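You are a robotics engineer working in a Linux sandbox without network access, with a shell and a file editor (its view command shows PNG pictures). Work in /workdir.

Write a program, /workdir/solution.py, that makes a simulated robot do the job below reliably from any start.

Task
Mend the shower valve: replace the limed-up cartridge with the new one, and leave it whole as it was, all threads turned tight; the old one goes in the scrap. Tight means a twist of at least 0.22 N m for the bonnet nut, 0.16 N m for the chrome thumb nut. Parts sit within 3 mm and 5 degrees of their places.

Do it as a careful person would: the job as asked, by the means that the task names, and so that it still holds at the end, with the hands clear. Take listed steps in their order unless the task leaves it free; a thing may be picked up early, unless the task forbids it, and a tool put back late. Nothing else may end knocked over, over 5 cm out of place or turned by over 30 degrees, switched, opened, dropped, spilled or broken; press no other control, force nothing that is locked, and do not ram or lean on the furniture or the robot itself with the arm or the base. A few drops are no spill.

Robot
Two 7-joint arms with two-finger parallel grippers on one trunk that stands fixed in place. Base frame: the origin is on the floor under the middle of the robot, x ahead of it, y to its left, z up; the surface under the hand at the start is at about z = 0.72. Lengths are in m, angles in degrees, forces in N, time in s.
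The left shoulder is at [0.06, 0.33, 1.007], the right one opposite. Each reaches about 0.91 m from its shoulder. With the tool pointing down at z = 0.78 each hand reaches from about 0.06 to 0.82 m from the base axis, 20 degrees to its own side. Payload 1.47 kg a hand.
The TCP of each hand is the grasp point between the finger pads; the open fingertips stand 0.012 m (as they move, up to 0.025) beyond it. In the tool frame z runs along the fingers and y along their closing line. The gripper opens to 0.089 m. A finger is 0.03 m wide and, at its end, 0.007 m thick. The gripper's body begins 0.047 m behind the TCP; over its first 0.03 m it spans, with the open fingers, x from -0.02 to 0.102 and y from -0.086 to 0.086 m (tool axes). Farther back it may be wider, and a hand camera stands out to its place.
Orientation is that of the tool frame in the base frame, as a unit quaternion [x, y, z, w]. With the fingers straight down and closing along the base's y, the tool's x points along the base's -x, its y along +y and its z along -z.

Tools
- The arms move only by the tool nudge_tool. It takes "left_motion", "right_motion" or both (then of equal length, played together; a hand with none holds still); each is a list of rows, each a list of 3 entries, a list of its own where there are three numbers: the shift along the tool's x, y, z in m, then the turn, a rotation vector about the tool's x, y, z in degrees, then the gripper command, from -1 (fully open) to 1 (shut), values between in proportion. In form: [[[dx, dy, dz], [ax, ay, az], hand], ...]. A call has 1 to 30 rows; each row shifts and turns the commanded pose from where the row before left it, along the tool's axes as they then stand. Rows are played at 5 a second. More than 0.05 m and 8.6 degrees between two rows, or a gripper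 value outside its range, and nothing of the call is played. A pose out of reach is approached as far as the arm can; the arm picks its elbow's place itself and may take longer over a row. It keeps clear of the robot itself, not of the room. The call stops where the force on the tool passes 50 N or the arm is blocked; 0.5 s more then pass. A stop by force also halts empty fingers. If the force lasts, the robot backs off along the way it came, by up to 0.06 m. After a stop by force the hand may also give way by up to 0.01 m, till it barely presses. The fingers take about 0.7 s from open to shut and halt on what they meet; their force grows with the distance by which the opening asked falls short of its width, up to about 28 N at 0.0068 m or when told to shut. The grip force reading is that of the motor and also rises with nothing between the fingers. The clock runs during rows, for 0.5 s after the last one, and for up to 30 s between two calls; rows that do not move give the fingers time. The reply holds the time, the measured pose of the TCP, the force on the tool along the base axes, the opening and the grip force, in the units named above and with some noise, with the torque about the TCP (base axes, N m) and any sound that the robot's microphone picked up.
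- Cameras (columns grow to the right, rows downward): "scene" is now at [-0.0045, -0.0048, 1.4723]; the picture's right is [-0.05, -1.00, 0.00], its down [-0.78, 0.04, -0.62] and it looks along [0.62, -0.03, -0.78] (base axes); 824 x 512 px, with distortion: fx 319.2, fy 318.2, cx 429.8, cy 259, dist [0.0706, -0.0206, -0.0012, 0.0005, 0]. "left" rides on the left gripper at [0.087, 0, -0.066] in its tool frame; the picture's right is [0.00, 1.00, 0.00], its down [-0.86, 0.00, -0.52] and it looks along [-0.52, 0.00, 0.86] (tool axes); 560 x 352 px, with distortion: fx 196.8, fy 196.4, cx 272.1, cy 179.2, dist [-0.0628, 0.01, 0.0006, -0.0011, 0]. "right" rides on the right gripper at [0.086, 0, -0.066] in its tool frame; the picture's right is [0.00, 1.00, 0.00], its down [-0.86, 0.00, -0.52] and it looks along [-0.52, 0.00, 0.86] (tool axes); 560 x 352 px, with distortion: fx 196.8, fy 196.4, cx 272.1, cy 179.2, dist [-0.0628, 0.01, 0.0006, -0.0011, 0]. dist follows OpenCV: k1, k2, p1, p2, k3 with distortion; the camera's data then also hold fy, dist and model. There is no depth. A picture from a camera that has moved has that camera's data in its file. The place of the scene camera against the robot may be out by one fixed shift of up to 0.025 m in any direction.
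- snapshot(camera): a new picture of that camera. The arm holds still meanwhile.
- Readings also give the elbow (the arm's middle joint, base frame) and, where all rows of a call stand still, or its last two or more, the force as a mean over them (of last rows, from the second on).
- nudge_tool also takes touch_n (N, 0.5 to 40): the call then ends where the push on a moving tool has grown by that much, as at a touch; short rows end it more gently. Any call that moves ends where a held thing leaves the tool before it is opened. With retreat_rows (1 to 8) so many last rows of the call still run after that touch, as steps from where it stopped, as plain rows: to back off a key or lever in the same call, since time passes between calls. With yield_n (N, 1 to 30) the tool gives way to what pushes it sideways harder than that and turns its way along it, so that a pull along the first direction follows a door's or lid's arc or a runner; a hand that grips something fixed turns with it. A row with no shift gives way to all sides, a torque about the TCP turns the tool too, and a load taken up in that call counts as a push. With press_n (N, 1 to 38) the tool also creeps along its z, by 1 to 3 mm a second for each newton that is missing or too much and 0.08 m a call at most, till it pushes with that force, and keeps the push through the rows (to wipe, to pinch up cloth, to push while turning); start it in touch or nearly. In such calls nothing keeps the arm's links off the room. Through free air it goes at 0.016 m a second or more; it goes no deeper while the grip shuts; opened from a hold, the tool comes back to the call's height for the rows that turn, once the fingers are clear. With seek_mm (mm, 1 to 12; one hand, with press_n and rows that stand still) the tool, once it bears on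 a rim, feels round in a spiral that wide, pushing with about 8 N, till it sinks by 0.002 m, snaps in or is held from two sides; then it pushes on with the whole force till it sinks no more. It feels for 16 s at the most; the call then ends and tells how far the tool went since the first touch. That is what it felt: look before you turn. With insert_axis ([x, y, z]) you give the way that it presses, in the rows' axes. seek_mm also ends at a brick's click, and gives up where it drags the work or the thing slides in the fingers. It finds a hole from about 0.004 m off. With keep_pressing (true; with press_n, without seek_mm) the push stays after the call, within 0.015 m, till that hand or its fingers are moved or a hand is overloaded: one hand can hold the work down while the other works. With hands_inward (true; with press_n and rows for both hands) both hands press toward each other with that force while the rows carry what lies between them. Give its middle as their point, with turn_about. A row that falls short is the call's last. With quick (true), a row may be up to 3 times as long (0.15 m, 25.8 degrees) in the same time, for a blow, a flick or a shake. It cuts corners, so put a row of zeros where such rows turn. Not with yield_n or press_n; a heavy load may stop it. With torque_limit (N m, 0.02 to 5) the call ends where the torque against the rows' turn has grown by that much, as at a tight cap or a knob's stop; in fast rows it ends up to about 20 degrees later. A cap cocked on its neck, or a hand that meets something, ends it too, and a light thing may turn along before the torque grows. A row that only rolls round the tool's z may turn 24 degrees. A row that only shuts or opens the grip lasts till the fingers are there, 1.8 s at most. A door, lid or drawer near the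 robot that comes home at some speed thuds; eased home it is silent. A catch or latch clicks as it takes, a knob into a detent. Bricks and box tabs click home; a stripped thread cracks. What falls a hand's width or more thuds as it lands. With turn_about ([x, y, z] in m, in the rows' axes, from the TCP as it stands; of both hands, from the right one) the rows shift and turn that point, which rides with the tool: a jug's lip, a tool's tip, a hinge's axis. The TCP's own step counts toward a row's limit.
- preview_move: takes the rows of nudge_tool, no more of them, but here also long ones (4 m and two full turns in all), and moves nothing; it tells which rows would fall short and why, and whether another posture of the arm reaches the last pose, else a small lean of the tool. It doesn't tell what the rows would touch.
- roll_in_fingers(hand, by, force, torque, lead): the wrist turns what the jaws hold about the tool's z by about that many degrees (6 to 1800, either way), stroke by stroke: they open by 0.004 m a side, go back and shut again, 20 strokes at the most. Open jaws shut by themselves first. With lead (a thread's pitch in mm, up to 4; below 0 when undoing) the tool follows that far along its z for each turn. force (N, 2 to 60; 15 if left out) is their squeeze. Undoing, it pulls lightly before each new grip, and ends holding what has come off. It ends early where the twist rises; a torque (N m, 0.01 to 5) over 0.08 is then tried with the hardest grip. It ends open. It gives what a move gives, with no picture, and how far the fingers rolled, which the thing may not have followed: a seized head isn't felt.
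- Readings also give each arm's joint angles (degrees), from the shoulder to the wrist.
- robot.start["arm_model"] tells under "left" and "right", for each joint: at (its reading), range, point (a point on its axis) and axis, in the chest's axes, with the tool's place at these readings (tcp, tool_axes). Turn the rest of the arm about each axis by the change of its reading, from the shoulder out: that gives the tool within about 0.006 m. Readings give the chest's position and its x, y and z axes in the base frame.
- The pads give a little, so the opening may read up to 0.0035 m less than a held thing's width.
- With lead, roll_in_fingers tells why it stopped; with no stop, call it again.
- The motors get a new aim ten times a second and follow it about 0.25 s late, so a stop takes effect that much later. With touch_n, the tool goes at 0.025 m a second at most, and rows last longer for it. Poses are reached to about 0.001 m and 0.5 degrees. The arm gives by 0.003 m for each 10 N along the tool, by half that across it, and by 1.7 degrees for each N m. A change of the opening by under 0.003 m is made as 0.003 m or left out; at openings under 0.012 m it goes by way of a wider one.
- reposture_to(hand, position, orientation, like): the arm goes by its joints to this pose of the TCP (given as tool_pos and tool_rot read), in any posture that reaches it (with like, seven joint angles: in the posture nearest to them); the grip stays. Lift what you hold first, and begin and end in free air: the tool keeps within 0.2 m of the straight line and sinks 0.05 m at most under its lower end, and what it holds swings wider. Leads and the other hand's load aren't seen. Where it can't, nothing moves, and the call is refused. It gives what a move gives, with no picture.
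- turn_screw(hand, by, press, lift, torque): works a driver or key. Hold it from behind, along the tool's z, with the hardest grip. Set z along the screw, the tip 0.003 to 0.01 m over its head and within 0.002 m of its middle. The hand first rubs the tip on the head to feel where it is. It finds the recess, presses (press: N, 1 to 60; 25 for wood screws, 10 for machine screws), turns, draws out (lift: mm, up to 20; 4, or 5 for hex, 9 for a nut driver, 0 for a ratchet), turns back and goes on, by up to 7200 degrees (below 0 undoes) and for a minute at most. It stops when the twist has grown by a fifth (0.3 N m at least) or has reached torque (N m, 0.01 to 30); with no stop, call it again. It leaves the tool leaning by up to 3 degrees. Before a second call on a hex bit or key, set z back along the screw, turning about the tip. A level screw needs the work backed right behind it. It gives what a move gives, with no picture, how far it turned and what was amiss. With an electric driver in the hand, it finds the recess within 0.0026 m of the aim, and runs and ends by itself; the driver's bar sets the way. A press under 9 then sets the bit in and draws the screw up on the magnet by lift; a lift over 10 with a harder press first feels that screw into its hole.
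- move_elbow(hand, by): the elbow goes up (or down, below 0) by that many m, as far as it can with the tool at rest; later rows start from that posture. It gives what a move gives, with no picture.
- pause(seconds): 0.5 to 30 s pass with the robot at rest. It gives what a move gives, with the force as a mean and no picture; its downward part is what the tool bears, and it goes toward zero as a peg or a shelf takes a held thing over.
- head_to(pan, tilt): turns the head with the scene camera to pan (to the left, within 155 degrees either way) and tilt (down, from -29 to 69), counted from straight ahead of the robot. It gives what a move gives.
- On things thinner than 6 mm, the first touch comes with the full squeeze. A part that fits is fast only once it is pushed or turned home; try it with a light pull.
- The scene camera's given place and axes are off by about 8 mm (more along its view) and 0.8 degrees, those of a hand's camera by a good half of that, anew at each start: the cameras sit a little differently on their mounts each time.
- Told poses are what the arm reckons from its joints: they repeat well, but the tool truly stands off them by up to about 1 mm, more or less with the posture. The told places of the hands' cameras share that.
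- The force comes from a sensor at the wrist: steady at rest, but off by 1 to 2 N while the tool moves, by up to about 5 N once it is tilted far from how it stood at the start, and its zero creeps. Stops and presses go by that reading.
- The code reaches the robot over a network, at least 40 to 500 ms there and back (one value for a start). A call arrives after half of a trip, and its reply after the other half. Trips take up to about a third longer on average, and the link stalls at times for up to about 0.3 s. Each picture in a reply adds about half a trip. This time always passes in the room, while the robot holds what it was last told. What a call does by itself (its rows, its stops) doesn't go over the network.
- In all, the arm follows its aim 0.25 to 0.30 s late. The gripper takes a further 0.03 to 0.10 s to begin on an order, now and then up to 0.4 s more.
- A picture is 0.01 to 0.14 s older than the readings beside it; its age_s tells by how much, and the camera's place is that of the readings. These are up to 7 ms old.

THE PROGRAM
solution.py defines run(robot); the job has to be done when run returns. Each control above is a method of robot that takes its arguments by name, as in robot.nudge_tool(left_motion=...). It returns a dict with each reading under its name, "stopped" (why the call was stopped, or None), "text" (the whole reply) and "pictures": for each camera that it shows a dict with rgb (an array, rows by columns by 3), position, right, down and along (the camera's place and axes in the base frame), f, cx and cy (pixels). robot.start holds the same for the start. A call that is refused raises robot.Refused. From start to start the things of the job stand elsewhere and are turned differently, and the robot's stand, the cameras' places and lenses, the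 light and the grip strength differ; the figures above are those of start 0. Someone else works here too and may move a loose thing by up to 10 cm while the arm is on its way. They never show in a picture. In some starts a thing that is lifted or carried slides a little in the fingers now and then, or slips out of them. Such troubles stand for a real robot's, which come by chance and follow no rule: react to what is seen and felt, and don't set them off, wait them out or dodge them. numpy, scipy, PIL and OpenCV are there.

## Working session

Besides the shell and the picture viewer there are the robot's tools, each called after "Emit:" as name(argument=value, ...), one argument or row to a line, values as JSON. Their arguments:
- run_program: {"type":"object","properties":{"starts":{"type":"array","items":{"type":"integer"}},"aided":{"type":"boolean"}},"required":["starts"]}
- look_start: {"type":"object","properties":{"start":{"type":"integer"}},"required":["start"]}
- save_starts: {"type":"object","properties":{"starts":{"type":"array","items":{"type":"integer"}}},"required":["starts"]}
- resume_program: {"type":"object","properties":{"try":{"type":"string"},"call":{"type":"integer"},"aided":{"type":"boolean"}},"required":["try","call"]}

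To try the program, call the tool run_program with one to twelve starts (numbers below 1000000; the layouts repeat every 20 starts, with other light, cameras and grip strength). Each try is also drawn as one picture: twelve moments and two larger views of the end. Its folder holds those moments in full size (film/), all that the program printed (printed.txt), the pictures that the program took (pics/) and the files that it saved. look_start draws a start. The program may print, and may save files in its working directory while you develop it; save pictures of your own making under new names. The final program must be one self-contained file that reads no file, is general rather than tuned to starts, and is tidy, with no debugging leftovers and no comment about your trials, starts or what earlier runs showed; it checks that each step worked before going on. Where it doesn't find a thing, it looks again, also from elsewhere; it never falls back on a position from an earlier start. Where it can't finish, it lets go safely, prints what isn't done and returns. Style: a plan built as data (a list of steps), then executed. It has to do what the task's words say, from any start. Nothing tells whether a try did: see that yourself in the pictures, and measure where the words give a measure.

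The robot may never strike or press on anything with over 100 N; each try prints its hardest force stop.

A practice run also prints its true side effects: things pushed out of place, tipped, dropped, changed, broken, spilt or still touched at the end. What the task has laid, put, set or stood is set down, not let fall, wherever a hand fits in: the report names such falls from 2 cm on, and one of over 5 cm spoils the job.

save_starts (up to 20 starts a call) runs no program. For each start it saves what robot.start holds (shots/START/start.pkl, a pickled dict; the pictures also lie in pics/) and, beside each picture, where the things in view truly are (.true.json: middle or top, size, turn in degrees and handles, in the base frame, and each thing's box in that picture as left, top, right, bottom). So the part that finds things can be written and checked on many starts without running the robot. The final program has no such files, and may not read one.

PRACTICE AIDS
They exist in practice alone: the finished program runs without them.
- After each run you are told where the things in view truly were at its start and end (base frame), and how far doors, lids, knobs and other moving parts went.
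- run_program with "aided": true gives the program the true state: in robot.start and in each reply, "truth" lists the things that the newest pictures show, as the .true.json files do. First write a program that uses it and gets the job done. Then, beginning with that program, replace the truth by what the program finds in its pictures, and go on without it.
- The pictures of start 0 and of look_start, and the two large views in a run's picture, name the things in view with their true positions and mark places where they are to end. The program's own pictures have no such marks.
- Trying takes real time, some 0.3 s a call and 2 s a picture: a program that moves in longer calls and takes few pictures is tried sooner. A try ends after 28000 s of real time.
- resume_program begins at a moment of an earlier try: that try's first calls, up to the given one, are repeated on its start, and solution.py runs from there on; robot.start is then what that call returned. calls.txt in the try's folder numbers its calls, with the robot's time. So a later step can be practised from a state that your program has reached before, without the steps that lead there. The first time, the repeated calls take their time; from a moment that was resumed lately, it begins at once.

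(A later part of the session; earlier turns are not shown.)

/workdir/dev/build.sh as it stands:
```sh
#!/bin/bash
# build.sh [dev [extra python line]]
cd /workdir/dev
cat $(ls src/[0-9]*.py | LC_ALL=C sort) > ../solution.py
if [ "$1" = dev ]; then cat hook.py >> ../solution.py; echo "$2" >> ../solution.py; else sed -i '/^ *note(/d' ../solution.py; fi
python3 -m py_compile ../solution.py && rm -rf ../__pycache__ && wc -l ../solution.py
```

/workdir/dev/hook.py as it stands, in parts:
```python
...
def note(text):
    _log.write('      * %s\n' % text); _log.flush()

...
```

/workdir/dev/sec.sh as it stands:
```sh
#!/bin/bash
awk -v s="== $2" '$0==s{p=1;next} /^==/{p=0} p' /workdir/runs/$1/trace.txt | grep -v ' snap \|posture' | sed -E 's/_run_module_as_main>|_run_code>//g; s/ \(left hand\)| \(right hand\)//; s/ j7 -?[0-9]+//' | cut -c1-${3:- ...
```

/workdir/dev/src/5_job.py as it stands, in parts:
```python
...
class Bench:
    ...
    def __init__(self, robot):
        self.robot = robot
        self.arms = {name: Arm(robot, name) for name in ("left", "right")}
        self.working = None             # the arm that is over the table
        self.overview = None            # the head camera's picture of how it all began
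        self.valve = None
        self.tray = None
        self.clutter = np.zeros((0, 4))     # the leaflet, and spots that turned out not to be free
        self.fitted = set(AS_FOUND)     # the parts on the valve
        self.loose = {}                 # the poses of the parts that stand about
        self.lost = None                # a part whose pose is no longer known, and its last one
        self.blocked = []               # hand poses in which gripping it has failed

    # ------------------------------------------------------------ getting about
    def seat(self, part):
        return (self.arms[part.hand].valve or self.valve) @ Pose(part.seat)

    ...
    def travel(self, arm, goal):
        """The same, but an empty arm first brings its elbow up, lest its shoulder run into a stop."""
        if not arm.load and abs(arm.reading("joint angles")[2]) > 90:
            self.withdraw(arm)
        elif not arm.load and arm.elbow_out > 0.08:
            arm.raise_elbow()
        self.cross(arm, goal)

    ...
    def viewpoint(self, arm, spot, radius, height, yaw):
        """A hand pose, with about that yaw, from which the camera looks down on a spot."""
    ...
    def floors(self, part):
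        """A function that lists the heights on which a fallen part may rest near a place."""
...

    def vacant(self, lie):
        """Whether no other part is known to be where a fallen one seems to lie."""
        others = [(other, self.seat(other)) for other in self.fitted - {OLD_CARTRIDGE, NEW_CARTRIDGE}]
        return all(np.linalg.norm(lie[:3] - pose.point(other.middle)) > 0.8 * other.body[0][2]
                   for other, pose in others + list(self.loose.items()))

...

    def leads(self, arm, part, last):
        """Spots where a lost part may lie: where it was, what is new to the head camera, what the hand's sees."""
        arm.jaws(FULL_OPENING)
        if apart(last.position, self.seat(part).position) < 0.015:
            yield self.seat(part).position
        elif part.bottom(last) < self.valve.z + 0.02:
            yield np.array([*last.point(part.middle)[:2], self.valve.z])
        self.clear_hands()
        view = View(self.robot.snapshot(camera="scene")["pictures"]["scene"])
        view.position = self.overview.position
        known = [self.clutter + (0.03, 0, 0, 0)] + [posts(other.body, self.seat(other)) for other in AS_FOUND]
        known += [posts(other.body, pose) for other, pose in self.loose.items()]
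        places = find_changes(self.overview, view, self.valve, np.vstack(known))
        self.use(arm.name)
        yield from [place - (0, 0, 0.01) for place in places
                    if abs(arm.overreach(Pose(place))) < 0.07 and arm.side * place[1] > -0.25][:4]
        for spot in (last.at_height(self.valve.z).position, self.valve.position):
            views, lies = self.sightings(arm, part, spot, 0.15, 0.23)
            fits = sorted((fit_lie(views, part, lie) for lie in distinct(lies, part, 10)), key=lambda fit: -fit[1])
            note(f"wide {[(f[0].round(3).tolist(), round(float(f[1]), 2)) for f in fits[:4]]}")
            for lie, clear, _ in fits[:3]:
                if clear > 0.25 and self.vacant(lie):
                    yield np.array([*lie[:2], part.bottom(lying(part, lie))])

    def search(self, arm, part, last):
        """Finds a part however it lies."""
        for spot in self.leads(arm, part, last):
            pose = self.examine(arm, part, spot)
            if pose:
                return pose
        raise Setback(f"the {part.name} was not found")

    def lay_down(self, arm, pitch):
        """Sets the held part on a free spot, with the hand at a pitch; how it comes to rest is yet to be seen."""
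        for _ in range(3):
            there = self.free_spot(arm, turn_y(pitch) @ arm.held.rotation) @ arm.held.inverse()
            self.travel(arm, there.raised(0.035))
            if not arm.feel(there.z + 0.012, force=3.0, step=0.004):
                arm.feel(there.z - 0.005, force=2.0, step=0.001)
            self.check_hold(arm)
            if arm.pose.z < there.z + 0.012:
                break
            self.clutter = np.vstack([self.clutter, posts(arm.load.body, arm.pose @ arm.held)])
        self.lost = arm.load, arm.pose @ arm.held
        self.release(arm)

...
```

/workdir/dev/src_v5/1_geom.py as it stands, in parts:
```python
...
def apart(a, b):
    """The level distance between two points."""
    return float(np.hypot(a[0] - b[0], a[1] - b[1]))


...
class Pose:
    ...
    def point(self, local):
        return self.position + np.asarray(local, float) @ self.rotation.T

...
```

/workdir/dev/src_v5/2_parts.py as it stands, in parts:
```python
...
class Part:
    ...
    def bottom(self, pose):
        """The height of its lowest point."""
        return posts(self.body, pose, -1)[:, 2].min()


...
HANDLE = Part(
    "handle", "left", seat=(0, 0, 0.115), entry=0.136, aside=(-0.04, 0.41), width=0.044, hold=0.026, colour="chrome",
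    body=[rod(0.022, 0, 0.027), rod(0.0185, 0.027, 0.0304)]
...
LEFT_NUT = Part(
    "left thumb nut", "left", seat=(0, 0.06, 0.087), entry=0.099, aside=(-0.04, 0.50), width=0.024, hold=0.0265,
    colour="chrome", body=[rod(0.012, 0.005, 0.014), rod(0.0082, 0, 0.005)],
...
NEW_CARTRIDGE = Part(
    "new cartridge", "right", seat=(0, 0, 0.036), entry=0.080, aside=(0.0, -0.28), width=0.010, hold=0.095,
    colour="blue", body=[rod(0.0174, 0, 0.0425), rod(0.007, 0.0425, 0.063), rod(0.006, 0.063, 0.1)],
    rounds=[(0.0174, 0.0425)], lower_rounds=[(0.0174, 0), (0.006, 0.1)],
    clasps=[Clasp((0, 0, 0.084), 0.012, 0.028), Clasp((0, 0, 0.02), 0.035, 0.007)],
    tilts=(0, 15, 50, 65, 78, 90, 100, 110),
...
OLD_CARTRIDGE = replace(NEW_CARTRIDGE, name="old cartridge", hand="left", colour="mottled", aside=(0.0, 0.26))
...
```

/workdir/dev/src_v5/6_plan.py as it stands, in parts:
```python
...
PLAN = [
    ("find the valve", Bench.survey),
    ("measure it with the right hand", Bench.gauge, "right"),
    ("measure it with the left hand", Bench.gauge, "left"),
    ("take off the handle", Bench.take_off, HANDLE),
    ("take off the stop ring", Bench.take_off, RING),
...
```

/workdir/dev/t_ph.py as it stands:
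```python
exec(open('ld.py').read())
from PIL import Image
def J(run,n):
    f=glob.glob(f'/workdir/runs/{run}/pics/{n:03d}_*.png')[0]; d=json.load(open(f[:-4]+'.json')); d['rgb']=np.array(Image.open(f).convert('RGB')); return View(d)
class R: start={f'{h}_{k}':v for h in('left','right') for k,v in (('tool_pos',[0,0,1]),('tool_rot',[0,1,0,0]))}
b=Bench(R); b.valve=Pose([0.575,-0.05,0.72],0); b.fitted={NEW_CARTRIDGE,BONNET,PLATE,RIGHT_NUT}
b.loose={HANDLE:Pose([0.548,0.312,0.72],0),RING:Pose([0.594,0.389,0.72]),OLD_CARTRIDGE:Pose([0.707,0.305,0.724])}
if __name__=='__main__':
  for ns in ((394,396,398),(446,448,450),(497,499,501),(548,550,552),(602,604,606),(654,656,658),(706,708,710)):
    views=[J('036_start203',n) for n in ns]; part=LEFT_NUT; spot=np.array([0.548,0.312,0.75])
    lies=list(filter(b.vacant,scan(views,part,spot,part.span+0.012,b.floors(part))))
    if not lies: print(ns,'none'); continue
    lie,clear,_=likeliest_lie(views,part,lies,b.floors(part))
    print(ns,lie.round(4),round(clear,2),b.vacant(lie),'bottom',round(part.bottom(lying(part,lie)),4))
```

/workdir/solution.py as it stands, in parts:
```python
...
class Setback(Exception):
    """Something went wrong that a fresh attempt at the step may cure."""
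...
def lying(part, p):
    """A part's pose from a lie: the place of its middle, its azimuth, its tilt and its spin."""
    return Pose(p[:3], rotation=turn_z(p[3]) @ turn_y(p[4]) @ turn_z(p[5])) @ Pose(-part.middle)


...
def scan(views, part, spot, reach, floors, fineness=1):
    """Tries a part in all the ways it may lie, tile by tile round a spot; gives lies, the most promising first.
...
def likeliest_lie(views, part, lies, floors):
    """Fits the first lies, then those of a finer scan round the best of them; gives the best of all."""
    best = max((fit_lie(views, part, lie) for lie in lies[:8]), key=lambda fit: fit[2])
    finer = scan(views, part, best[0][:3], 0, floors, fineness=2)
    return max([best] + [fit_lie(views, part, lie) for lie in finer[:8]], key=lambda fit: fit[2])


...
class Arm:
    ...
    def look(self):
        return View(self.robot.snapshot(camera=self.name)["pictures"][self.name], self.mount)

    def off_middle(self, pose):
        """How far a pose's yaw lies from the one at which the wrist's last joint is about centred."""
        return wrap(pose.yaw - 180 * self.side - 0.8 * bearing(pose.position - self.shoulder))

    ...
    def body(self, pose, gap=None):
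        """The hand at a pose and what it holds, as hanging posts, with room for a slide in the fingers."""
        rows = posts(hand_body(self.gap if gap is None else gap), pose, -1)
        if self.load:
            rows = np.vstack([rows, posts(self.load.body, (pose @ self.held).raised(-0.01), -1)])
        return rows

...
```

View /tmp/m.png

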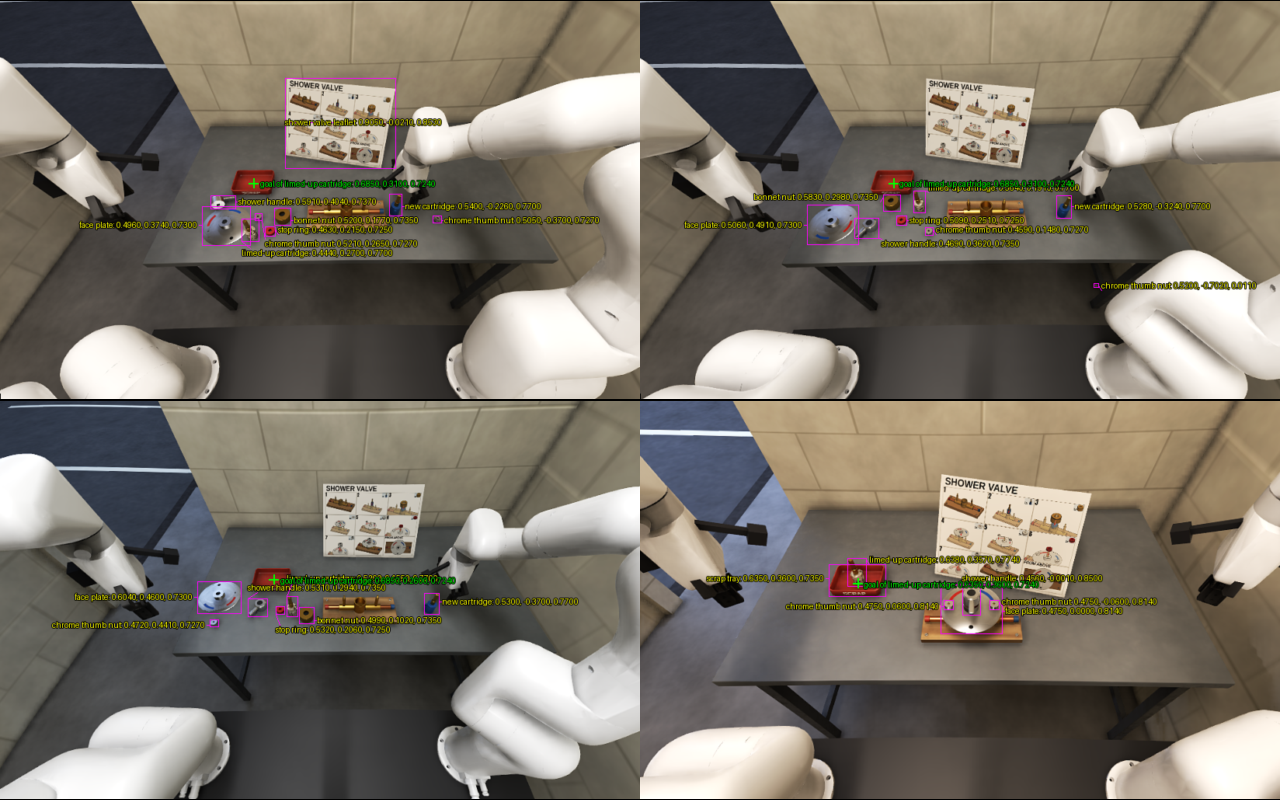

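```bash
cd /workdir/dev; cp ../solution.py final_036.py; python3 - <<'EOF'
import re
p='src/5_job.py'; s=open(p).read()
old=s[s.index("    def vacant(self, lie):"):s.index("    def leads(self, arm, part, last):")]
new='''    def vacant(self, part, lie):
        """Whether no other part is known to be where a fallen one seems to lie or, off its seat, right under it."""
        others = [(other, self.seat(other)) for other in self.fitted - {OLD_CARTRIDGE, NEW_CARTRIDGE}]
        axes = 3 if apart(lie[:3], self.seat(part).position) < 0.025 else 2
        return all(np.linalg.norm((lie[:3] - pose.point(other.middle))[:axes]) > 0.8 * other.body[0][2]
                   for other, pose in others + list(self.loose.items()))

    def sightings(self, arm, part, spot, reach, height):
        """Looks at a spot from three sides; gives the pictures and the lies in which they may show a part."""
        views, middle = [], -arm.off_middle(Pose(spot))
        for turn in (-105, 0, 105):
            self.travel(arm, self.viewpoint(arm, spot, 0.75 * (height + 0.066), height, middle + turn))
            views.append(arm.look())
        return views, [lie for lie in scan(views, part, spot, reach, self.floors(part)) if self.vacant(part, lie)]

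    def examine(self, arm, part, spot):
        """Looks from close by for a fallen part at a spot; gives how clearly it shows there, and its pose."""
        clearest, best = 0.0, None
        for _ in range(2):
            views, lies = self.sightings(arm, part, spot, part.span + 0.012, max(0.09, 1.6 * part.span))
            lie, clear, _ = likeliest_lie(views, part, lies, self.floors(part)) if lies else (None, 0, 0)
            note(f"close {lie is not None and lie.round(4).tolist()} {clear:.2f}")
            if clear < 0.25 or not self.vacant(part, lie):
                break
            if clear > clearest - 0.1:
                clearest, best = max(clear, clearest), lying(part, lie)
            spot, aimed_at = np.array([*lie[:2], max(part.bottom(lying(part, lie)), self.valve.z)]), spot
            if np.linalg.norm(spot - aimed_at) < 0.02:
                break
        return clearest, best

'''
s=s.replace(old,new)
s=s.replace("if clear > 0.25 and self.vacant(lie):","if clear > 0.25 and self.vacant(part, lie):")
old=s[s.index("    def search(self, arm, part, last):"):s.index("    def lay_down(self, arm, pitch):")]
new='''    def search(self, arm, part, last):
        """Finds a part however it lies; a faint sighting counts only if no lead gives a clearer one."""
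        clearest, best = 0.4, None
        for spot in self.leads(arm, part, last):
            clear, pose = self.examine(arm, part, spot)
            if clear > clearest:
                clearest, best = clear, pose
            if clearest > 0.5:
                break
        if best is None:
            raise Setback(f"the {part.name} was not found")
        return best

'''
s=s.replace(old,new); open(p,'w').write(s)
p='src/2_parts.py'; s=open(p).read()
s=s.replace('entry=0.136, aside=(-0.04, 0.41)','entry=0.136, aside=(-0.04, 0.50)').replace('entry=0.099, aside=(-0.04, 0.50)','entry=0.099, aside=(-0.04, 0.41)')
open(p,'w').write(s)
EOF
diff -r src src_v5; grep -n "def apart" -A4 src/1_geom.py
sed -i 's/lies=list(filter(b.vacant,scan(views,part,spot,part.span+0.012,b.floors(part))))/lies=[l for l in scan(views,part,spot,part.span+0.012,b.floors(part)) if b.vacant(part,l)]/; s/b.vacant(lie)/b.vacant(part,lie)/' t_ph.py; python3 t_ph.py
cd ../runs; grep -B1 -A3 '\* close.* 0\.4[0-9]$' 028*/trace.txt 029*/trace.txt 030*/trace.txt 032*/trace.txt 035*/trace.txt | grep '\* close' | cut -c1-150
```

```text
diff -r src/2_parts.py src_v5/2_parts.py
106c106
<     "handle", "left", seat=(0, 0, 0.115), entry=0.136, aside=(-0.04, 0.50), width=0.044, hold=0.026, colour="chrome",
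---
>     "handle", "left", seat=(0, 0, 0.115), entry=0.136, aside=(-0.04, 0.41), width=0.044, hold=0.026, colour="chrome",
120c120
<     "left thumb nut", "left", seat=(0, 0.06, 0.087), entry=0.099, aside=(-0.04, 0.41), width=0.024, hold=0.0265,
---
>     "left thumb nut", "left", seat=(0, 0.06, 0.087), entry=0.099, aside=(-0.04, 0.50), width=0.024, hold=0.0265,
diff -r src/5_job.py src_v5/5_job.py
503,504c503,504
<     def vacant(self, part, lie):
<         """Whether no other part is known to be where a fallen one seems to lie or, off its seat, right under it."""
---
>     def vacant(self, lie):
>         """Whether no other part is known to be where a fallen one seems to lie."""
506,507c506
<         axes = 3 if apart(lie[:3], self.seat(part).position) < 0.025 else 2
<         return all(np.linalg.norm((lie[:3] - pose.point(other.middle))[:axes]) > 0.8 * other.body[0][2]
---
>         return all(np.linalg.norm(lie[:3] - pose.point(other.middle)) > 0.8 * other.body[0][2]
516c515
<         return views, [lie for lie in scan(views, part, spot, reach, self.floors(part)) if self.vacant(part, lie)]
---
>         return views, list(filter(self.vacant, scan(views, part, spot, reach, self.floors(part))))
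519,520c518,519
<         """Looks from close by for a fallen part at a spot; gives how clearly it shows there, and its pose."""
<         clearest, best = 0.0, None
---
>         """The pose of a fallen part that lies at a spot, as seen from close by, or None."""
>         best, clearest = None, 0.4
525c524
<             if clear < 0.25 or not self.vacant(part, lie):
---
>             if clear < 0.25 or not self.vacant(lie):
527,528c526,527
<             if clear > clearest - 0.1:
<                 clearest, best = max(clear, clearest), lying(part, lie)
---
>             if clear > clearest:
>                 best, clearest = lying(part, lie), clear - 0.1
532c531
<         return clearest, best
---
>         return best
555c554
<                 if clear > 0.25 and self.vacant(part, lie):
---
>                 if clear > 0.25 and self.vacant(lie):
559,560c558
<         """Finds a part however it lies; a faint sighting counts only if no lead gives a clearer one."""
<         clearest, best = 0.4, None
---
>         """Finds a part however it lies."""
562,569c560,563
<             clear, pose = self.examine(arm, part, spot)
<             if clear > clearest:
<                 clearest, best = clear, pose
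<             if clearest > 0.5:
<                 break
<         if best is None:
<             raise Setback(f"the {part.name} was not found")
<         return best
---
>             pose = self.examine(arm, part, spot)
>             if pose:
>                 return pose
>         raise Setback(f"the {part.name} was not found")
28:def apart(a, b):
29-    """The level distance between two points."""
30-    return float(np.hypot(a[0] - b[0], a[1] - b[1]))
31-
32-
(394, 396, 398) [  0.5225   0.316    0.7591  89.8976 110.3946  -0.    ] 0.16 True bottom 0.7463
(446, 448, 450) [ 0.5225  0.3134  0.7578 91.1606 86.7582  0.    ] 0.18 True bottom 0.7455
(497, 499, 501) [ 0.5225  0.3139  0.7583 87.8124 86.3746  0.    ] 0.22 True bottom 0.746
(548, 550, 552) [ 0.5225  0.3135  0.7592 94.3213 83.8857 -0.    ] 0.19 True bottom 0.7468
(602, 604, 606) [ 0.5205  0.3133  0.7586 97.568  82.339   0.    ] 0.21 True bottom 0.7461
(654, 656, 658) [ 0.5171  0.3126  0.7321 91.4911 92.1884  0.    ] 0.07 True bottom 0.7199
(706, 708, 710) [  0.5469   0.3225   0.7206  -8.4237 180.       0.    ] 0.18 False bottom 0.7161
028_start5/trace.txt:      * close [0.4544, 0.2996, 0.732, 298.5903, 89.5718, 0.0] 0.49
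028_start5/trace.txt:      * close [0.3665, 0.3156, 0.7323, 343.812, 85.9302, -0.0] 0.46
029_start1/trace.txt:      * close [0.6219, 0.1717, 0.7567, 272.0436, 78.9252, -0.0] 0.40
029_start1/trace.txt:      * close [0.6729, 0.2355, 0.7412, 5.3112, -0.0002, 0.0] 0.49
029_start1/trace.txt:      * close [0.5753, 0.0499, 0.7769, 0.4594, 0.0, 0.0] 0.49
029_start6/trace.txt:      * close [0.6542, 0.3814, 0.7384, 127.5094, 90.2188, 0.0] 0.48
029_start6/trace.txt:      * close [0.6752, 0.2667, 0.7422, -0.1036, 0.0, -0.0] 0.49
029_start8/trace.txt:      * close [0.5911, 0.2097, 0.7331, 33.0952, 96.8633, -0.0] 0.47
029_start8/trace.txt:      * close [0.3556, 0.561, 0.7304, 3.3889, 0.0, 0.0] 0.48
029_start9/trace.txt:      * close [0.3973, 0.5571, 0.74, 1.5093, 0.0001, 0.0] 0.47
029_start9/trace.txt:      * close [0.3971, 0.5573, 0.7405, -0.4536, 0.0001, -0.0] 0.47
030_start12/trace.txt:      * close [0.4597, 0.4472, 0.7239, 7.8826, 180.0, -0.0] 0.43
030_start33/trace.txt:      * close [0.4257, 0.0015, 0.7763, -1.5683, 0.0, -0.0] 0.45
035_start57/trace.txt:      * close [0.4306, 0.3558, 0.7232, 8.6018, 180.0, -0.0] 0.49
```

```bash
cd /workdir/dev; python3 - <<'EOF'
p='src/5_job.py'; s=open(p).read()
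s=s.replace('''"""Finds a part however it lies; a faint sighting counts only if no lead gives a clearer one."""''','''"""Finds a part however it lies; after a failed grip, a faint sighting counts only if none is clearer."""''')
s=s.replace("            if clearest > 0.5:\n","            if clearest > (0.55 if self.blocked else 0.4):\n")
s=s.replace("            self.lost = None\n            return\n","            self.lost, self.blocked = None, []\n            return\n")
open(p,'w').write(s)
EOF
cat x_fit.py; cat > x_nuts.py <<'EOF'
DROPS={'undo the left thumb nut':('put_aside',0.1,0.9),'undo the right thumb nut':('put_aside',0.1,0.9),'screw on the right thumb nut':('insert',0.1,0.9),'screw on the left thumb nut':('insert',0.1,0.9)}
PLAN[:]=PLAN[:7]+PLAN[13:]
ATTEMPTS=3
EOF
./build.sh dev "$(cat x_nuts.py)"
```

```text
DROPS={}
_r0=run
def run(robot):
    rng=np.random.default_rng(int(abs(robot.start['left_tool_pos'][0]*1e4+robot.start['right_tool_pos'][1]*1e5)))
    for w,f,*a in PLAN:
        if f is Bench.fit and rng.uniform()<0.75: DROPS[w]=('insert',0.0,0.35,'feel') if rng.uniform()<0.55 else ('insert',0.5,1.0)
        if f is Bench.scrap: DROPS[w]=('scrap',0.3,0.9)
    _r0(robot)
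ATTEMPTS=5
1799 ../solution.py
```

Emit:
run_program(
  starts=[60,61,62,63,64,65,66,67],
  aided=true,
)

```text
start 60: the program ran to its end; ended at 1527 s after 419 calls; force stops 0; side effects: none; picture: runs/037_start60/film.png
truly, at the start (base frame, m): new cartridge middle [0.526, -0.301, 0.77], turned -111.0 degrees; face plate middle [0.525, -0.05, 0.814], turned -90.0 degrees; stop ring middle [0.525, -0.05, 0.83], turned -90.0 degrees; shower handle middle [0.505, -0.05, 0.85], turned -90.0 degrees; chrome thumb nut middle [0.525, 0.01, 0.814], turned -90.0 degrees; chrome thumb nut middle [0.525, -0.11, 0.814], turned -90.0 degrees; scrap top [0.685, 0.31, 0.724], turned -90.0 degrees; scrap tray middle [0.685, 0.31, 0.735], turned -90.0 degrees
truly, at the end (base frame, m): new cartridge middle [0.528, -0.301, 0.77], turned -111.0 degrees; face plate middle [0.525, -0.05, 0.814], turned -90.0 degrees; shower handle middle [0.506, -0.051, 0.85], turned -90.0 degrees; chrome thumb nut middle [0.525, 0.01, 0.814], turned -41.0 degrees; chrome thumb nut middle [0.525, -0.11, 0.814], turned -106.0 degrees; scrap top [0.685, 0.31, 0.724], turned -90.0 degrees
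undo the left thumb nut: the left thumb nut slipped out of the fingers
undo the right thumb nut: the right thumb nut slipped out of the fingers
screw on the right thumb nut: the right thumb nut slipped out of the fingers
screw on the left thumb nut: the left thumb nut slipped out of the fingers
The valve is mended.

start 61: the program ran to its end; ended at 821 s after 202 calls; force stops 0; side effects: none; picture: runs/037_start61/film.png
truly, at the start (base frame, m): new cartridge middle [0.62, -0.126, 0.77], turned 96.0 degrees; face plate middle [0.575, 0.05, 0.814], turned -90.0 degrees; stop ring middle [0.575, 0.05, 0.83], turned -90.0 degrees; shower handle middle [0.555, 0.05, 0.85], turned -90.0 degrees; chrome thumb nut middle [0.575, 0.11, 0.814], turned -90.0 degrees; chrome thumb nut middle [0.575, -0.01, 0.814], turned -90.0 degrees; scrap top [0.735, 0.41, 0.724], turned -90.0 degrees
truly, at the end (base frame, m): new cartridge middle [0.62, -0.126, 0.77], turned 96.0 degrees; face plate middle [0.574, 0.049, 0.815], turned -90.0 degrees; stop ring middle [0.59, 0.367, 0.725], turned -68.0 degrees; shower handle middle [0.516, 0.55, 0.735], turned -90.0 degrees; bonnet nut middle [0.575, 0.05, 0.789], turned -90.0 degrees; chrome thumb nut middle [0.552, 0.263, 0.727], turned -51.0 degrees; limed-up cartridge middle [0.573, 0.05, 0.806], turned -90.0 degrees; scrap top [0.735, 0.41, 0.724], turned -90.0 degrees
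take off the stop ring: the stop ring slipped out of the fingers
undo the left thumb nut: the left thumb nut slipped out of the fingers
undo the right thumb nut: the right thumb nut slipped out of the fingers
screw on the right thumb nut: the right thumb nut slipped out of the fingers
screw on the right thumb nut: the fingers met something on their way down to the right thumb nut
screw on the right thumb nut: the fingers met something on their way down to the right thumb nut
Stopped: 3 attempts failed. Not done: screw on the right thumb nut; screw on the left thumb nut; fit the stop ring; fit the handle; take the hands clear.

start 62: the program ran to its end; ended at 1595 s after 416 calls; force stops 0; side effects: none; picture: runs/037_start62/film.png
truly, at the start (base frame, m): new cartridge middle [0.513, -0.296, 0.77], turned 123.0 degrees; face plate middle [0.575, -0.1, 0.814], turned -90.0 degrees; stop ring middle [0.575, -0.1, 0.83], turned -90.0 degrees; shower handle middle [0.555, -0.1, 0.85], turned -90.0 degrees; chrome thumb nut middle [0.575, -0.04, 0.814], turned -90.0 degrees; chrome thumb nut middle [0.575, -0.16, 0.814], turned -90.0 degrees; scrap top [0.735, 0.26, 0.724], turned -90.0 degrees
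truly, at the end (base frame, m): new cartridge middle [0.513, -0.296, 0.77], turned 123.0 degrees; face plate middle [0.575, -0.1, 0.814], turned -90.0 degrees; shower handle middle [0.555, -0.101, 0.85], turned -90.0 degrees; chrome thumb nut middle [0.575, -0.04, 0.814], turned -156.0 degrees; chrome thumb nut middle [0.575, -0.16, 0.814], turned 149.0 degrees; scrap top [0.735, 0.26, 0.724], turned -90.0 degrees
undo the left thumb nut: the left thumb nut slipped out of the fingers
undo the right thumb nut: the right thumb nut slipped out of the fingers
screw on the right thumb nut: the right thumb nut slipped out of the fingers
screw on the right thumb nut: the right thumb nut slipped out of the fingers
screw on the left thumb nut: the left thumb nut slipped out of the fingers
The valve is mended.

start 63: the program ran to its end; ended at 1226 s after 319 calls; force stops 0; side effects: none; picture: runs/037_start63/film.png
truly, at the start (base frame, m): new cartridge middle [0.738, -0.179, 0.77], turned -118.0 degrees; face plate middle [0.575, -0.05, 0.814], turned -90.0 degrees; stop ring middle [0.575, -0.05, 0.83], turned -90.0 degrees; shower handle middle [0.555, -0.05, 0.85], turned -90.0 degrees; chrome thumb nut middle [0.575, 0.01, 0.814], turned -90.0 degrees; chrome thumb nut middle [0.575, -0.11, 0.814], turned -90.0 degrees; scrap top [0.735, 0.31, 0.724], turned -90.0 degrees; scrap tray middle [0.735, 0.31, 0.735], turned -90.0 degrees
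truly, at the end (base frame, m): new cartridge middle [0.738, -0.179, 0.77], turned -118.0 degrees; face plate middle [0.575, -0.05, 0.814], turned -90.0 degrees; stop ring middle [0.593, 0.37, 0.725], turned -90.0 degrees; shower handle middle [0.53, 0.479, 0.735], turned -157.0 degrees; bonnet nut middle [0.575, -0.05, 0.789], turned -90.0 degrees; chrome thumb nut middle [0.52, 0.248, 0.727], turned -21.0 degrees; chrome thumb nut middle [0.863, -0.293, 0.733], turned -140.0 degrees; limed-up cartridge middle [0.573, -0.05, 0.806], turned -90.0 degrees; scrap top [0.735, 0.31, 0.724], turned -90.0 degrees
take off the handle: the handle slipped out of the fingers
undo the left thumb nut: the left thumb nut slipped out of the fingers
undo the right thumb nut: the right thumb nut slipped out of the fingers
undo the right thumb nut: the right thumb nut was not found
undo the right thumb nut: the right thumb nut was not found
Stopped: 3 attempts failed. Not done: undo the right thumb nut; screw on the right thumb nut; screw on the left thumb nut; fit the stop ring; fit the handle; take the hands clear.

start 64: the program ran to its end; ended at 1497 s after 391 calls; force stops 0; side effects: none; picture: runs/037_start64/film.png
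truly, at the start (base frame, m): new cartridge middle [0.465, -0.406, 0.77], turned 159.0 degrees; face plate middle [0.375, 0.0, 0.814], turned -90.0 degrees; shower handle middle [0.355, 0.0, 0.85], turned -90.0 degrees; chrome thumb nut middle [0.375, 0.06, 0.814], turned -90.0 degrees; chrome thumb nut middle [0.375, -0.06, 0.814], turned -90.0 degrees; scrap top [0.535, 0.36, 0.724], turned -90.0 degrees; scrap tray middle [0.535, 0.36, 0.735], turned -90.0 degrees; shower valve leaflet middle [0.743, -0.035, 0.853], turned -91.0 degrees
truly, at the end (base frame, m): new cartridge middle [0.465, -0.406, 0.77], turned 159.0 degrees; face plate middle [0.375, 0.0, 0.814], turned -90.0 degrees; shower handle middle [0.356, -0.001, 0.85], turned -90.0 degrees; chrome thumb nut middle [0.375, 0.06, 0.814], turned 37.0 degrees; chrome thumb nut middle [0.375, -0.06, 0.814], turned -179.0 degrees; scrap top [0.535, 0.36, 0.724], turned -90.0 degrees; scrap tray middle [0.535, 0.36, 0.735], turned -90.0 degrees
undo the left thumb nut: the left thumb nut slipped out of the fingers
undo the right thumb nut: the right thumb nut slipped out of the fingers
screw on the right thumb nut: the right thumb nut slipped out of the fingers
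screw on the left thumb nut: the left thumb nut slipped out of the fingers
The valve is mended.

start 65: the program ran to its end; ended at 431 s after 121 calls; force stops 0; side effects: none; picture: runs/037_start65/film.png
truly, at the start (base frame, m): new cartridge middle [0.408, -0.257, 0.77], turned -103.0 degrees; face plate middle [0.475, -0.05, 0.814], turned -90.0 degrees; shower handle middle [0.455, -0.05, 0.85], turned -90.0 degrees; chrome thumb nut middle [0.475, 0.01, 0.814], turned -90.0 degrees; chrome thumb nut middle [0.475, -0.11, 0.814], turned -90.0 degrees; scrap top [0.635, 0.31, 0.724], turned -90.0 degrees
truly, at the end (base frame, m): 
undo the left thumb nut: the left thumb nut slipped out of the fingers
undo the left thumb nut: the fingers met something on their way down to the left thumb nut
undo the left thumb nut: the left thumb nut slipped out of the fingers
Stopped: 3 attempts failed. Not done: undo the left thumb nut; undo the right thumb nut; screw on the right thumb nut; screw on the left thumb nut; fit the stop ring; fit the handle; take the hands clear.

start 66: the program ran to its end; ended at 972 s after 237 calls; force stops 0; side effects: valve nut1 on the floor; picture: runs/037_start66/film.png
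truly, at the start (base frame, m): new cartridge middle [0.697, -0.141, 0.77], turned 169.0 degrees; face plate middle [0.575, 0.05, 0.814], turned -90.0 degrees; shower handle middle [0.555, 0.05, 0.85], turned -90.0 degrees; chrome thumb nut middle [0.575, 0.11, 0.814], turned -90.0 degrees; chrome thumb nut middle [0.575, -0.01, 0.814], turned -90.0 degrees; scrap top [0.735, 0.41, 0.724], turned -90.0 degrees
truly, at the end (base frame, m): new cartridge middle [0.697, -0.141, 0.77], turned 169.0 degrees; face plate middle [0.575, 0.05, 0.814], turned -90.0 degrees; stop ring middle [0.596, 0.47, 0.725], turned -90.0 degrees; shower handle middle [0.518, 0.55, 0.735], turned -90.0 degrees; chrome thumb nut middle [0.534, 0.356, 0.727], turned -65.0 degrees; limed-up cartridge middle [0.572, 0.05, 0.806], turned -90.0 degrees; scrap top [0.735, 0.41, 0.724], turned -90.0 degrees
undo the left thumb nut: the left thumb nut slipped out of the fingers
undo the right thumb nut: the right thumb nut slipped out of the fingers
undo the right thumb nut: the fingers did not close on the right thumb nut
undo the right thumb nut: the right thumb nut did not come free
Stopped: 3 attempts failed. Not done: undo the right thumb nut; screw on the right thumb nut; screw on the left thumb nut; fit the stop ring; fit the handle; take the hands clear.

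start 67: the program ran to its end; ended at 1540 s after 418 calls; force stops 0; side effects: none; picture: runs/037_start67/film.png
truly, at the start (base frame, m): new cartridge middle [0.717, -0.307, 0.77], turned 133.0 degrees; face plate middle [0.525, -0.1, 0.814], turned -90.0 degrees; stop ring middle [0.525, -0.1, 0.83], turned -90.0 degrees; shower handle middle [0.505, -0.1, 0.85], turned -90.0 degrees; chrome thumb nut middle [0.525, -0.04, 0.814], turned -90.0 degrees; chrome thumb nut middle [0.525, -0.16, 0.814], turned -90.0 degrees; scrap top [0.685, 0.26, 0.724], turned -90.0 degrees; scrap tray middle [0.685, 0.26, 0.735], turned -90.0 degrees
truly, at the end (base frame, m): new cartridge middle [0.717, -0.307, 0.77], turned 133.0 degrees; face plate middle [0.525, -0.1, 0.814], turned -90.0 degrees; shower handle middle [0.506, -0.101, 0.85], turned -90.0 degrees; chrome thumb nut middle [0.525, -0.04, 0.814], turned -156.0 degrees; chrome thumb nut middle [0.525, -0.16, 0.814], turned 120.0 degrees; scrap top [0.685, 0.26, 0.724], turned -90.0 degrees
undo the left thumb nut: the left thumb nut slipped out of the fingers
undo the right thumb nut: the right thumb nut slipped out of the fingers
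screw on the right thumb nut: the right thumb nut slipped out of the fingers
screw on the right thumb nut: the right thumb nut slipped out of the fingers
screw on the left thumb nut: the left thumb nut slipped out of the fingers
The valve is mended.
```

```bash
cd /workdir/dev; ./sec.sh 037_start61 "screw on the right thumb nut" 200 | grep -v "sightings>travel\|withdraw" | tail -42; echo; echo ======65; ./sec.sh 037_start65 "undo the left thumb nut" 200 | grep -v "sightings>travel\|withdraw" | tail -42
```

```text
142 t661 r look_for>travel>raise_elbow p 0.5710 -0.2220 0.8106 e 0.3 0.0 -62.8 F -0.6 0.7 0.5 Tz 0.00 g 0.0888 0 right hand out of reach, approached as far as the arm can: row 1
143 t666 r locate>look_for>travel p 0.5178 -0.1331 0.8102 e 0.0 0.0 128.3 F -0.7 0.6 0.5 Tz 0.01 g 0.0888 0 
      * located right thumb nut 0.5678 -0.1975 yaw -0.0
145 t668 r fit>grip>jaws p 0.5179 -0.1332 0.8102 e 0.0 0.0 128.4 F -0.7 0.6 0.5 Tz 0.00 g 0.0396 0 
146 t670 r fit>grip>travel p 0.5683 -0.1967 0.7831 e 0.0 -0.2 90.0 F -0.6 0.8 0.5 Tz 0.01 g 0.0396 0 
147 t673 r fit>grip>feel p 0.5682 -0.1969 0.7478 e 0.0 -0.2 90.0 F -0.8 0.7 0.5 Tz 0.01 g 0.0396 0 
148 t674 r fit>grip>settle p 0.5683 -0.1970 0.7470 e 0.0 -0.2 90.0 F -0.8 0.8 0.6 Tz 0.00 g 0.0396 0 
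149 t675 r fit>grip>jaws p 0.5684 -0.1970 0.7470 e -0.1 -0.1 90.0 F -0.6 0.7 0.6 Tz 0.00 g 0.0239 28 
      * DROP right thumb nut at row 18 of 21
150 t682 r fit>insert>travel p 0.5754 -0.0100 0.8760 e 0.3 -0.1 -168.5 F -0.8 0.7 0.7 Tz 0.01 g 0.0000 21 
      * PRINT screw on the right thumb nut: the right thumb nut slipped out of the fingers
151 t683 r back_off>jaws p 0.5754 -0.0099 0.8760 e 0.3 -0.1 -168.5 F -0.7 0.7 0.7 Tz 0.00 g 0.0140 0 
152 t685 r back_off p 0.5752 -0.0091 0.9158 e 0.2 -0.1 -168.5 F -0.8 0.6 0.4 Tz 0.01 g 0.0140 0 
153 t686 r search>leads>jaws p 0.5754 -0.0096 0.9160 e 0.2 -0.1 -168.5 F -0.7 0.7 0.5 Tz 0.00 g 0.0888 0 
      * close [0.5779, 0.0068, 0.7527, 286.0266, 87.5317, -0.0] 0.17
      * changes [(0.303, [0.504, 0.652]), (0.066, [0.504, 0.49])]
      * wide [([0.674, 0.054, 0.731, 3.837, -0.0, 0.0], 0.46), ([0.607, 0.042, 0.73, -0.923, 0.0, -0.0], 0.35), ([0.6, 0.013, 0.808, 200.94, 89.586, 0.0], 0.29), ([0.606, 0.043, 0.751, 0.133, 0.0, 0.0
      * close [0.6748, 0.0545, 0.726, -1.7041, 180.0, 0.0] 0.69
      * regrip 5.67 awk 4.51 tilt 12 width 0.024 end 12.0
178 t776 r recover>turn_up>jaws p 0.6402 0.0547 0.8716 e -0.1 0.2 175.9 F -1.1 1.4 0.7 Tz 0.00 g 0.0360 0 
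179 t780 r recover>turn_up>travel p 0.6790 0.0557 0.7910 e -0.2 12.3 178.5 F -1.1 1.4 0.8 Tz -0.06 g 0.0360 0 
180 t781 r recover>turn_up>settle p 0.6794 0.0558 0.7919 e -0.2 12.4 178.5 F -1.1 1.3 0.8 Tz -0.05 g 0.0360 0 
181 t782 r recover>turn_up>settle p 0.6799 0.0548 0.7908 e -0.2 11.9 178.5 F -0.9 1.6 0.8 Tz -0.06 g 0.0360 0 
182 t786 r recover>turn_up>feel p 0.6798 0.0548 0.7567 e -0.0 11.8 178.5 F -0.9 1.3 2.0 Tz -0.05 g 0.0360 0 stopped in row 19: touch
      * PRINT screw on the right thumb nut: the fingers met something on their way down to the right thumb nut
183 t788 r back_off p 0.6800 0.0544 0.7966 e -0.2 11.9 178.5 F -1.1 1.2 0.7 Tz -0.04 g 0.0360 0 
184 t789 r search>leads>jaws p 0.6801 0.0545 0.7960 e -0.2 11.9 178.5 F -1.0 1.3 0.6 Tz -0.04 g 0.0888 0 
      * close [0.6747, 0.0544, 0.7257, 8.2052, 180.0001, -0.0] 0.71
      * regrip 5.67 awk 4.54 tilt 12 width 0.024 end 12.0
191 t801 r recover>turn_up>jaws p 0.6405 0.0535 0.8708 e -0.2 0.1 175.6 F -0.8 1.3 0.9 Tz 0.00 g 0.0356 0 
192 t805 r recover>turn_up>travel p 0.6794 0.0560 0.7895 e 0.1 11.9 -157.1 F -0.4 1.7 1.0 Tz -0.09 g 0.0356 0 
193 t806 r recover>turn_up>settle p 0.6794 0.0559 0.7893 e -0.1 11.8 -157.2 F 0.3 1.8 1.2 Tz -0.10 g 0.0356 0 
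194 t807 r recover>turn_up>settle p 0.6792 0.0571 0.7898 e 0.0 11.8 -157.1 F -1.0 1.4 0.9 Tz -0.07 g 0.0356 0 
195 t808 r recover>turn_up>settle p 0.6792 0.0560 0.7899 e 0.1 11.9 -157.1 F -1.1 1.3 0.9 Tz -0.07 g 0.0356 0 
196 t810 r recover>turn_up>feel p 0.6801 0.0564 0.7726 e -0.1 11.7 -157.2 F 1.0 1.8 2.0 Tz -0.11 g 0.0356 0 stopped in row 11: touch
      * PRINT screw on the right thumb nut: the fingers met something on their way down to the right thumb nut
197 t813 r back_off p 0.6791 0.0558 0.8129 e -0.0 12.0 -157.0 F -0.9 1.3 0.9 Tz -0.06 g 0.0356 0 
      * PRINT Stopped: 3 attempts failed. Not done: screw on the right thumb nut; screw on the left thumb nut; fit the stop ring; fit the handle; take the hands clear.
      * valve left [0.5756 0.0493 0.721 ] -0.03 mount [ 0.0024 -0.0054  0.0065  0.0055  0.0007  0.0089]
      * valve right [0.5751 0.0496 0.7204] 0.40 mount [-0.0008  0.0028  0.0054 -0.0004 -0.0073  0.0025]
      * cpu 60

======65
74 t319 l lift_off>unscrew>jaws p 0.4752 0.0098 0.8454 e -0.3 -0.0 -60.5 F 0.0 -0.1 -0.3 Tz 0.00 g 0.0241 28 
75 t320 l lift_off>lift_clear>feel p 0.4756 0.0103 0.8617 e -0.3 -0.0 -60.5 F 0.0 0.0 -0.6 Tz 0.00 g 0.0241 28 
        T chrome thumb nut 0.476 0.010 0.842 y-61 t0
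      * DROP left thumb nut at row 3 of 18
76 t324 l put_aside>set_down>travel p 0.4638 0.1073 0.8353 e -0.3 0.1 -60.4 F 0.4 0.1 0.1 Tz 0.00 g 0.0000 21 
        T chrome thumb nut 0.405 0.040 0.733 y73 t90
      * PRINT undo the left thumb nut: the left thumb nut slipped out of the fingers
77 t325 l back_off>jaws p 0.4638 0.1073 0.8353 e -0.3 0.1 -60.4 F 0.2 0.0 -0.2 Tz 0.00 g 0.0140 0 
78 t327 l back_off p 0.4646 0.1070 0.8758 e -0.3 0.1 -60.4 F 0.3 0.0 -0.2 Tz 0.00 g 0.0140 0 
79 t328 l search>leads>jaws p 0.4647 0.1070 0.8759 e -0.3 0.1 -60.4 F 0.1 0.2 0.1 Tz 0.00 g 0.0888 0 
        T stop ring 0.497 0.370 0.725 y-90 t0
        T limed-up cartridge 0.473 -0.050 0.806 y-90 t0
      * changes [(0.424, [0.412, 0.037]), (0.16, [0.598, 0.397]), (0.124, [0.703, 0.391]), (0.112, [0.574, -0.668]), (0.098, [0.604, 0.244]), (0.087, [0.535, -0.668])]
      * close [0.4014, 0.041, 0.7329, 162.5183, 85.8102, 0.0] 0.51
      * regrip 3.16 awk 2.92 tilt 44 width 0.024 end -28.0
90 t357 l recover>turn_up>jaws p 0.4049 0.0091 0.8704 e -0.0 0.3 -106.7 F 0.3 0.3 -0.1 Tz 0.00 g 0.0356 0 
91 t362 l recover>turn_up>travel p 0.3953 0.0480 0.7935 e 19.3 40.2 176.9 F 0.2 0.2 0.2 Tz -0.07 g 0.0356 0 
92 t363 l recover>turn_up>settle p 0.3954 0.0483 0.7940 e 19.3 40.2 176.9 F -0.1 0.3 0.4 Tz -0.06 g 0.0356 0 
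93 t364 l recover>turn_up>settle p 0.3942 0.0495 0.7941 e 19.4 40.3 176.4 F 0.0 0.2 0.7 Tz -0.05 g 0.0356 0 
94 t368 l recover>turn_up>feel p 0.3934 0.0494 0.7612 e 19.4 40.3 176.4 F -0.6 0.1 0.6 Tz -0.02 g 0.0356 0 stopped in row 19: touch
      * PRINT undo the left thumb nut: the fingers met something on their way down to the left thumb nut
95 t370 l back_off p 0.3933 0.0496 0.8011 e 19.4 40.3 176.4 F -0.2 0.0 0.3 Tz -0.02 g 0.0356 0 
96 t372 l search>leads>jaws p 0.3930 0.0492 0.8011 e 20.0 39.8 176.7 F 0.0 0.3 0.0 Tz -0.07 g 0.0888 0 
      * close [0.4021, 0.0418, 0.7322, 161.7208, 89.0176, 0.0] 0.66
      * regrip 2.15 awk 3.48 tilt 49 width 0.024 end -28.0
107 t401 l recover>turn_up>jaws p 0.3807 0.0216 0.8405 e 0.2 -0.4 -137.4 F 0.4 0.5 0.2 Tz 0.00 g 0.0364 0 
108 t405 l recover>turn_up>travel p 0.3871 0.0464 0.7885 e 0.4 48.7 162.3 F 0.3 0.0 0.4 Tz -0.05 g 0.0364 0 
109 t406 l recover>turn_up>settle p 0.3870 0.0465 0.7893 e 0.4 48.7 162.3 F 0.5 0.3 0.5 Tz -0.08 g 0.0364 0 
110 t407 l recover>turn_up>settle p 0.3872 0.0466 0.7881 e 0.2 49.3 161.6 F 0.2 0.2 0.3 Tz -0.06 g 0.0364 0 
111 t412 l recover>turn_up>feel p 0.3871 0.0467 0.7506 e 0.1 49.2 161.4 F -0.4 0.5 0.7 Tz -0.07 g 0.0364 0 stopped in row 20: touch
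112 t413 l recover>turn_up>jaws p 0.3872 0.0468 0.7508 e 0.1 49.2 161.4 F 0.3 0.5 0.7 Tz -0.06 g 0.0241 28 
113 t414 l turn_up>lift_clear>feel p 0.3871 0.0469 0.7655 e 0.1 49.1 161.5 F 0.3 0.5 -0.3 Tz -0.10 g 0.0241 28 
        T chrome thumb nut 0.405 0.041 0.747 y72 t90
        T chrome thumb nut 0.475 -0.110 0.814 y-90 t0
114 t416 l turn_up>lay_down>travel p 0.3871 0.0473 0.8259 e -0.0 49.1 161.4 F 0.1 0.4 0.0 Tz -0.06 g 0.0000 21 stopped in row 4: the held thing left the tool; the commanded pose is now the measured on
      * PRINT undo the left thumb nut: the left thumb nut slipped out of the fingers
115 t417 l back_off>jaws p 0.3873 0.0474 0.8261 e 0.1 49.1 161.5 F 0.1 0.6 0.0 Tz -0.09 g 0.0140 0 
116 t420 l back_off p 0.3873 0.0471 0.8656 e -0.0 49.1 161.4 F 0.2 0.2 0.2 Tz -0.07 g 0.0140 0 
      * PRINT Stopped: 3 attempts failed. Not done: undo the left thumb nut; undo the right thumb nut; screw on the right thumb nut; screw on the left thumb nut; fit the stop ring; fit the handle; tak
      * valve left [ 0.475  -0.0502  0.7202] -0.37 mount [-0.0033  0.0007  0.0108 -0.0033  0.01   -0.0061]
      * valve right [ 0.4755 -0.0502  0.7204] -0.16 mount [ 0.0009  0.0014 -0.007   0.0108  0.0028 -0.0079]
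      * cpu 16
```

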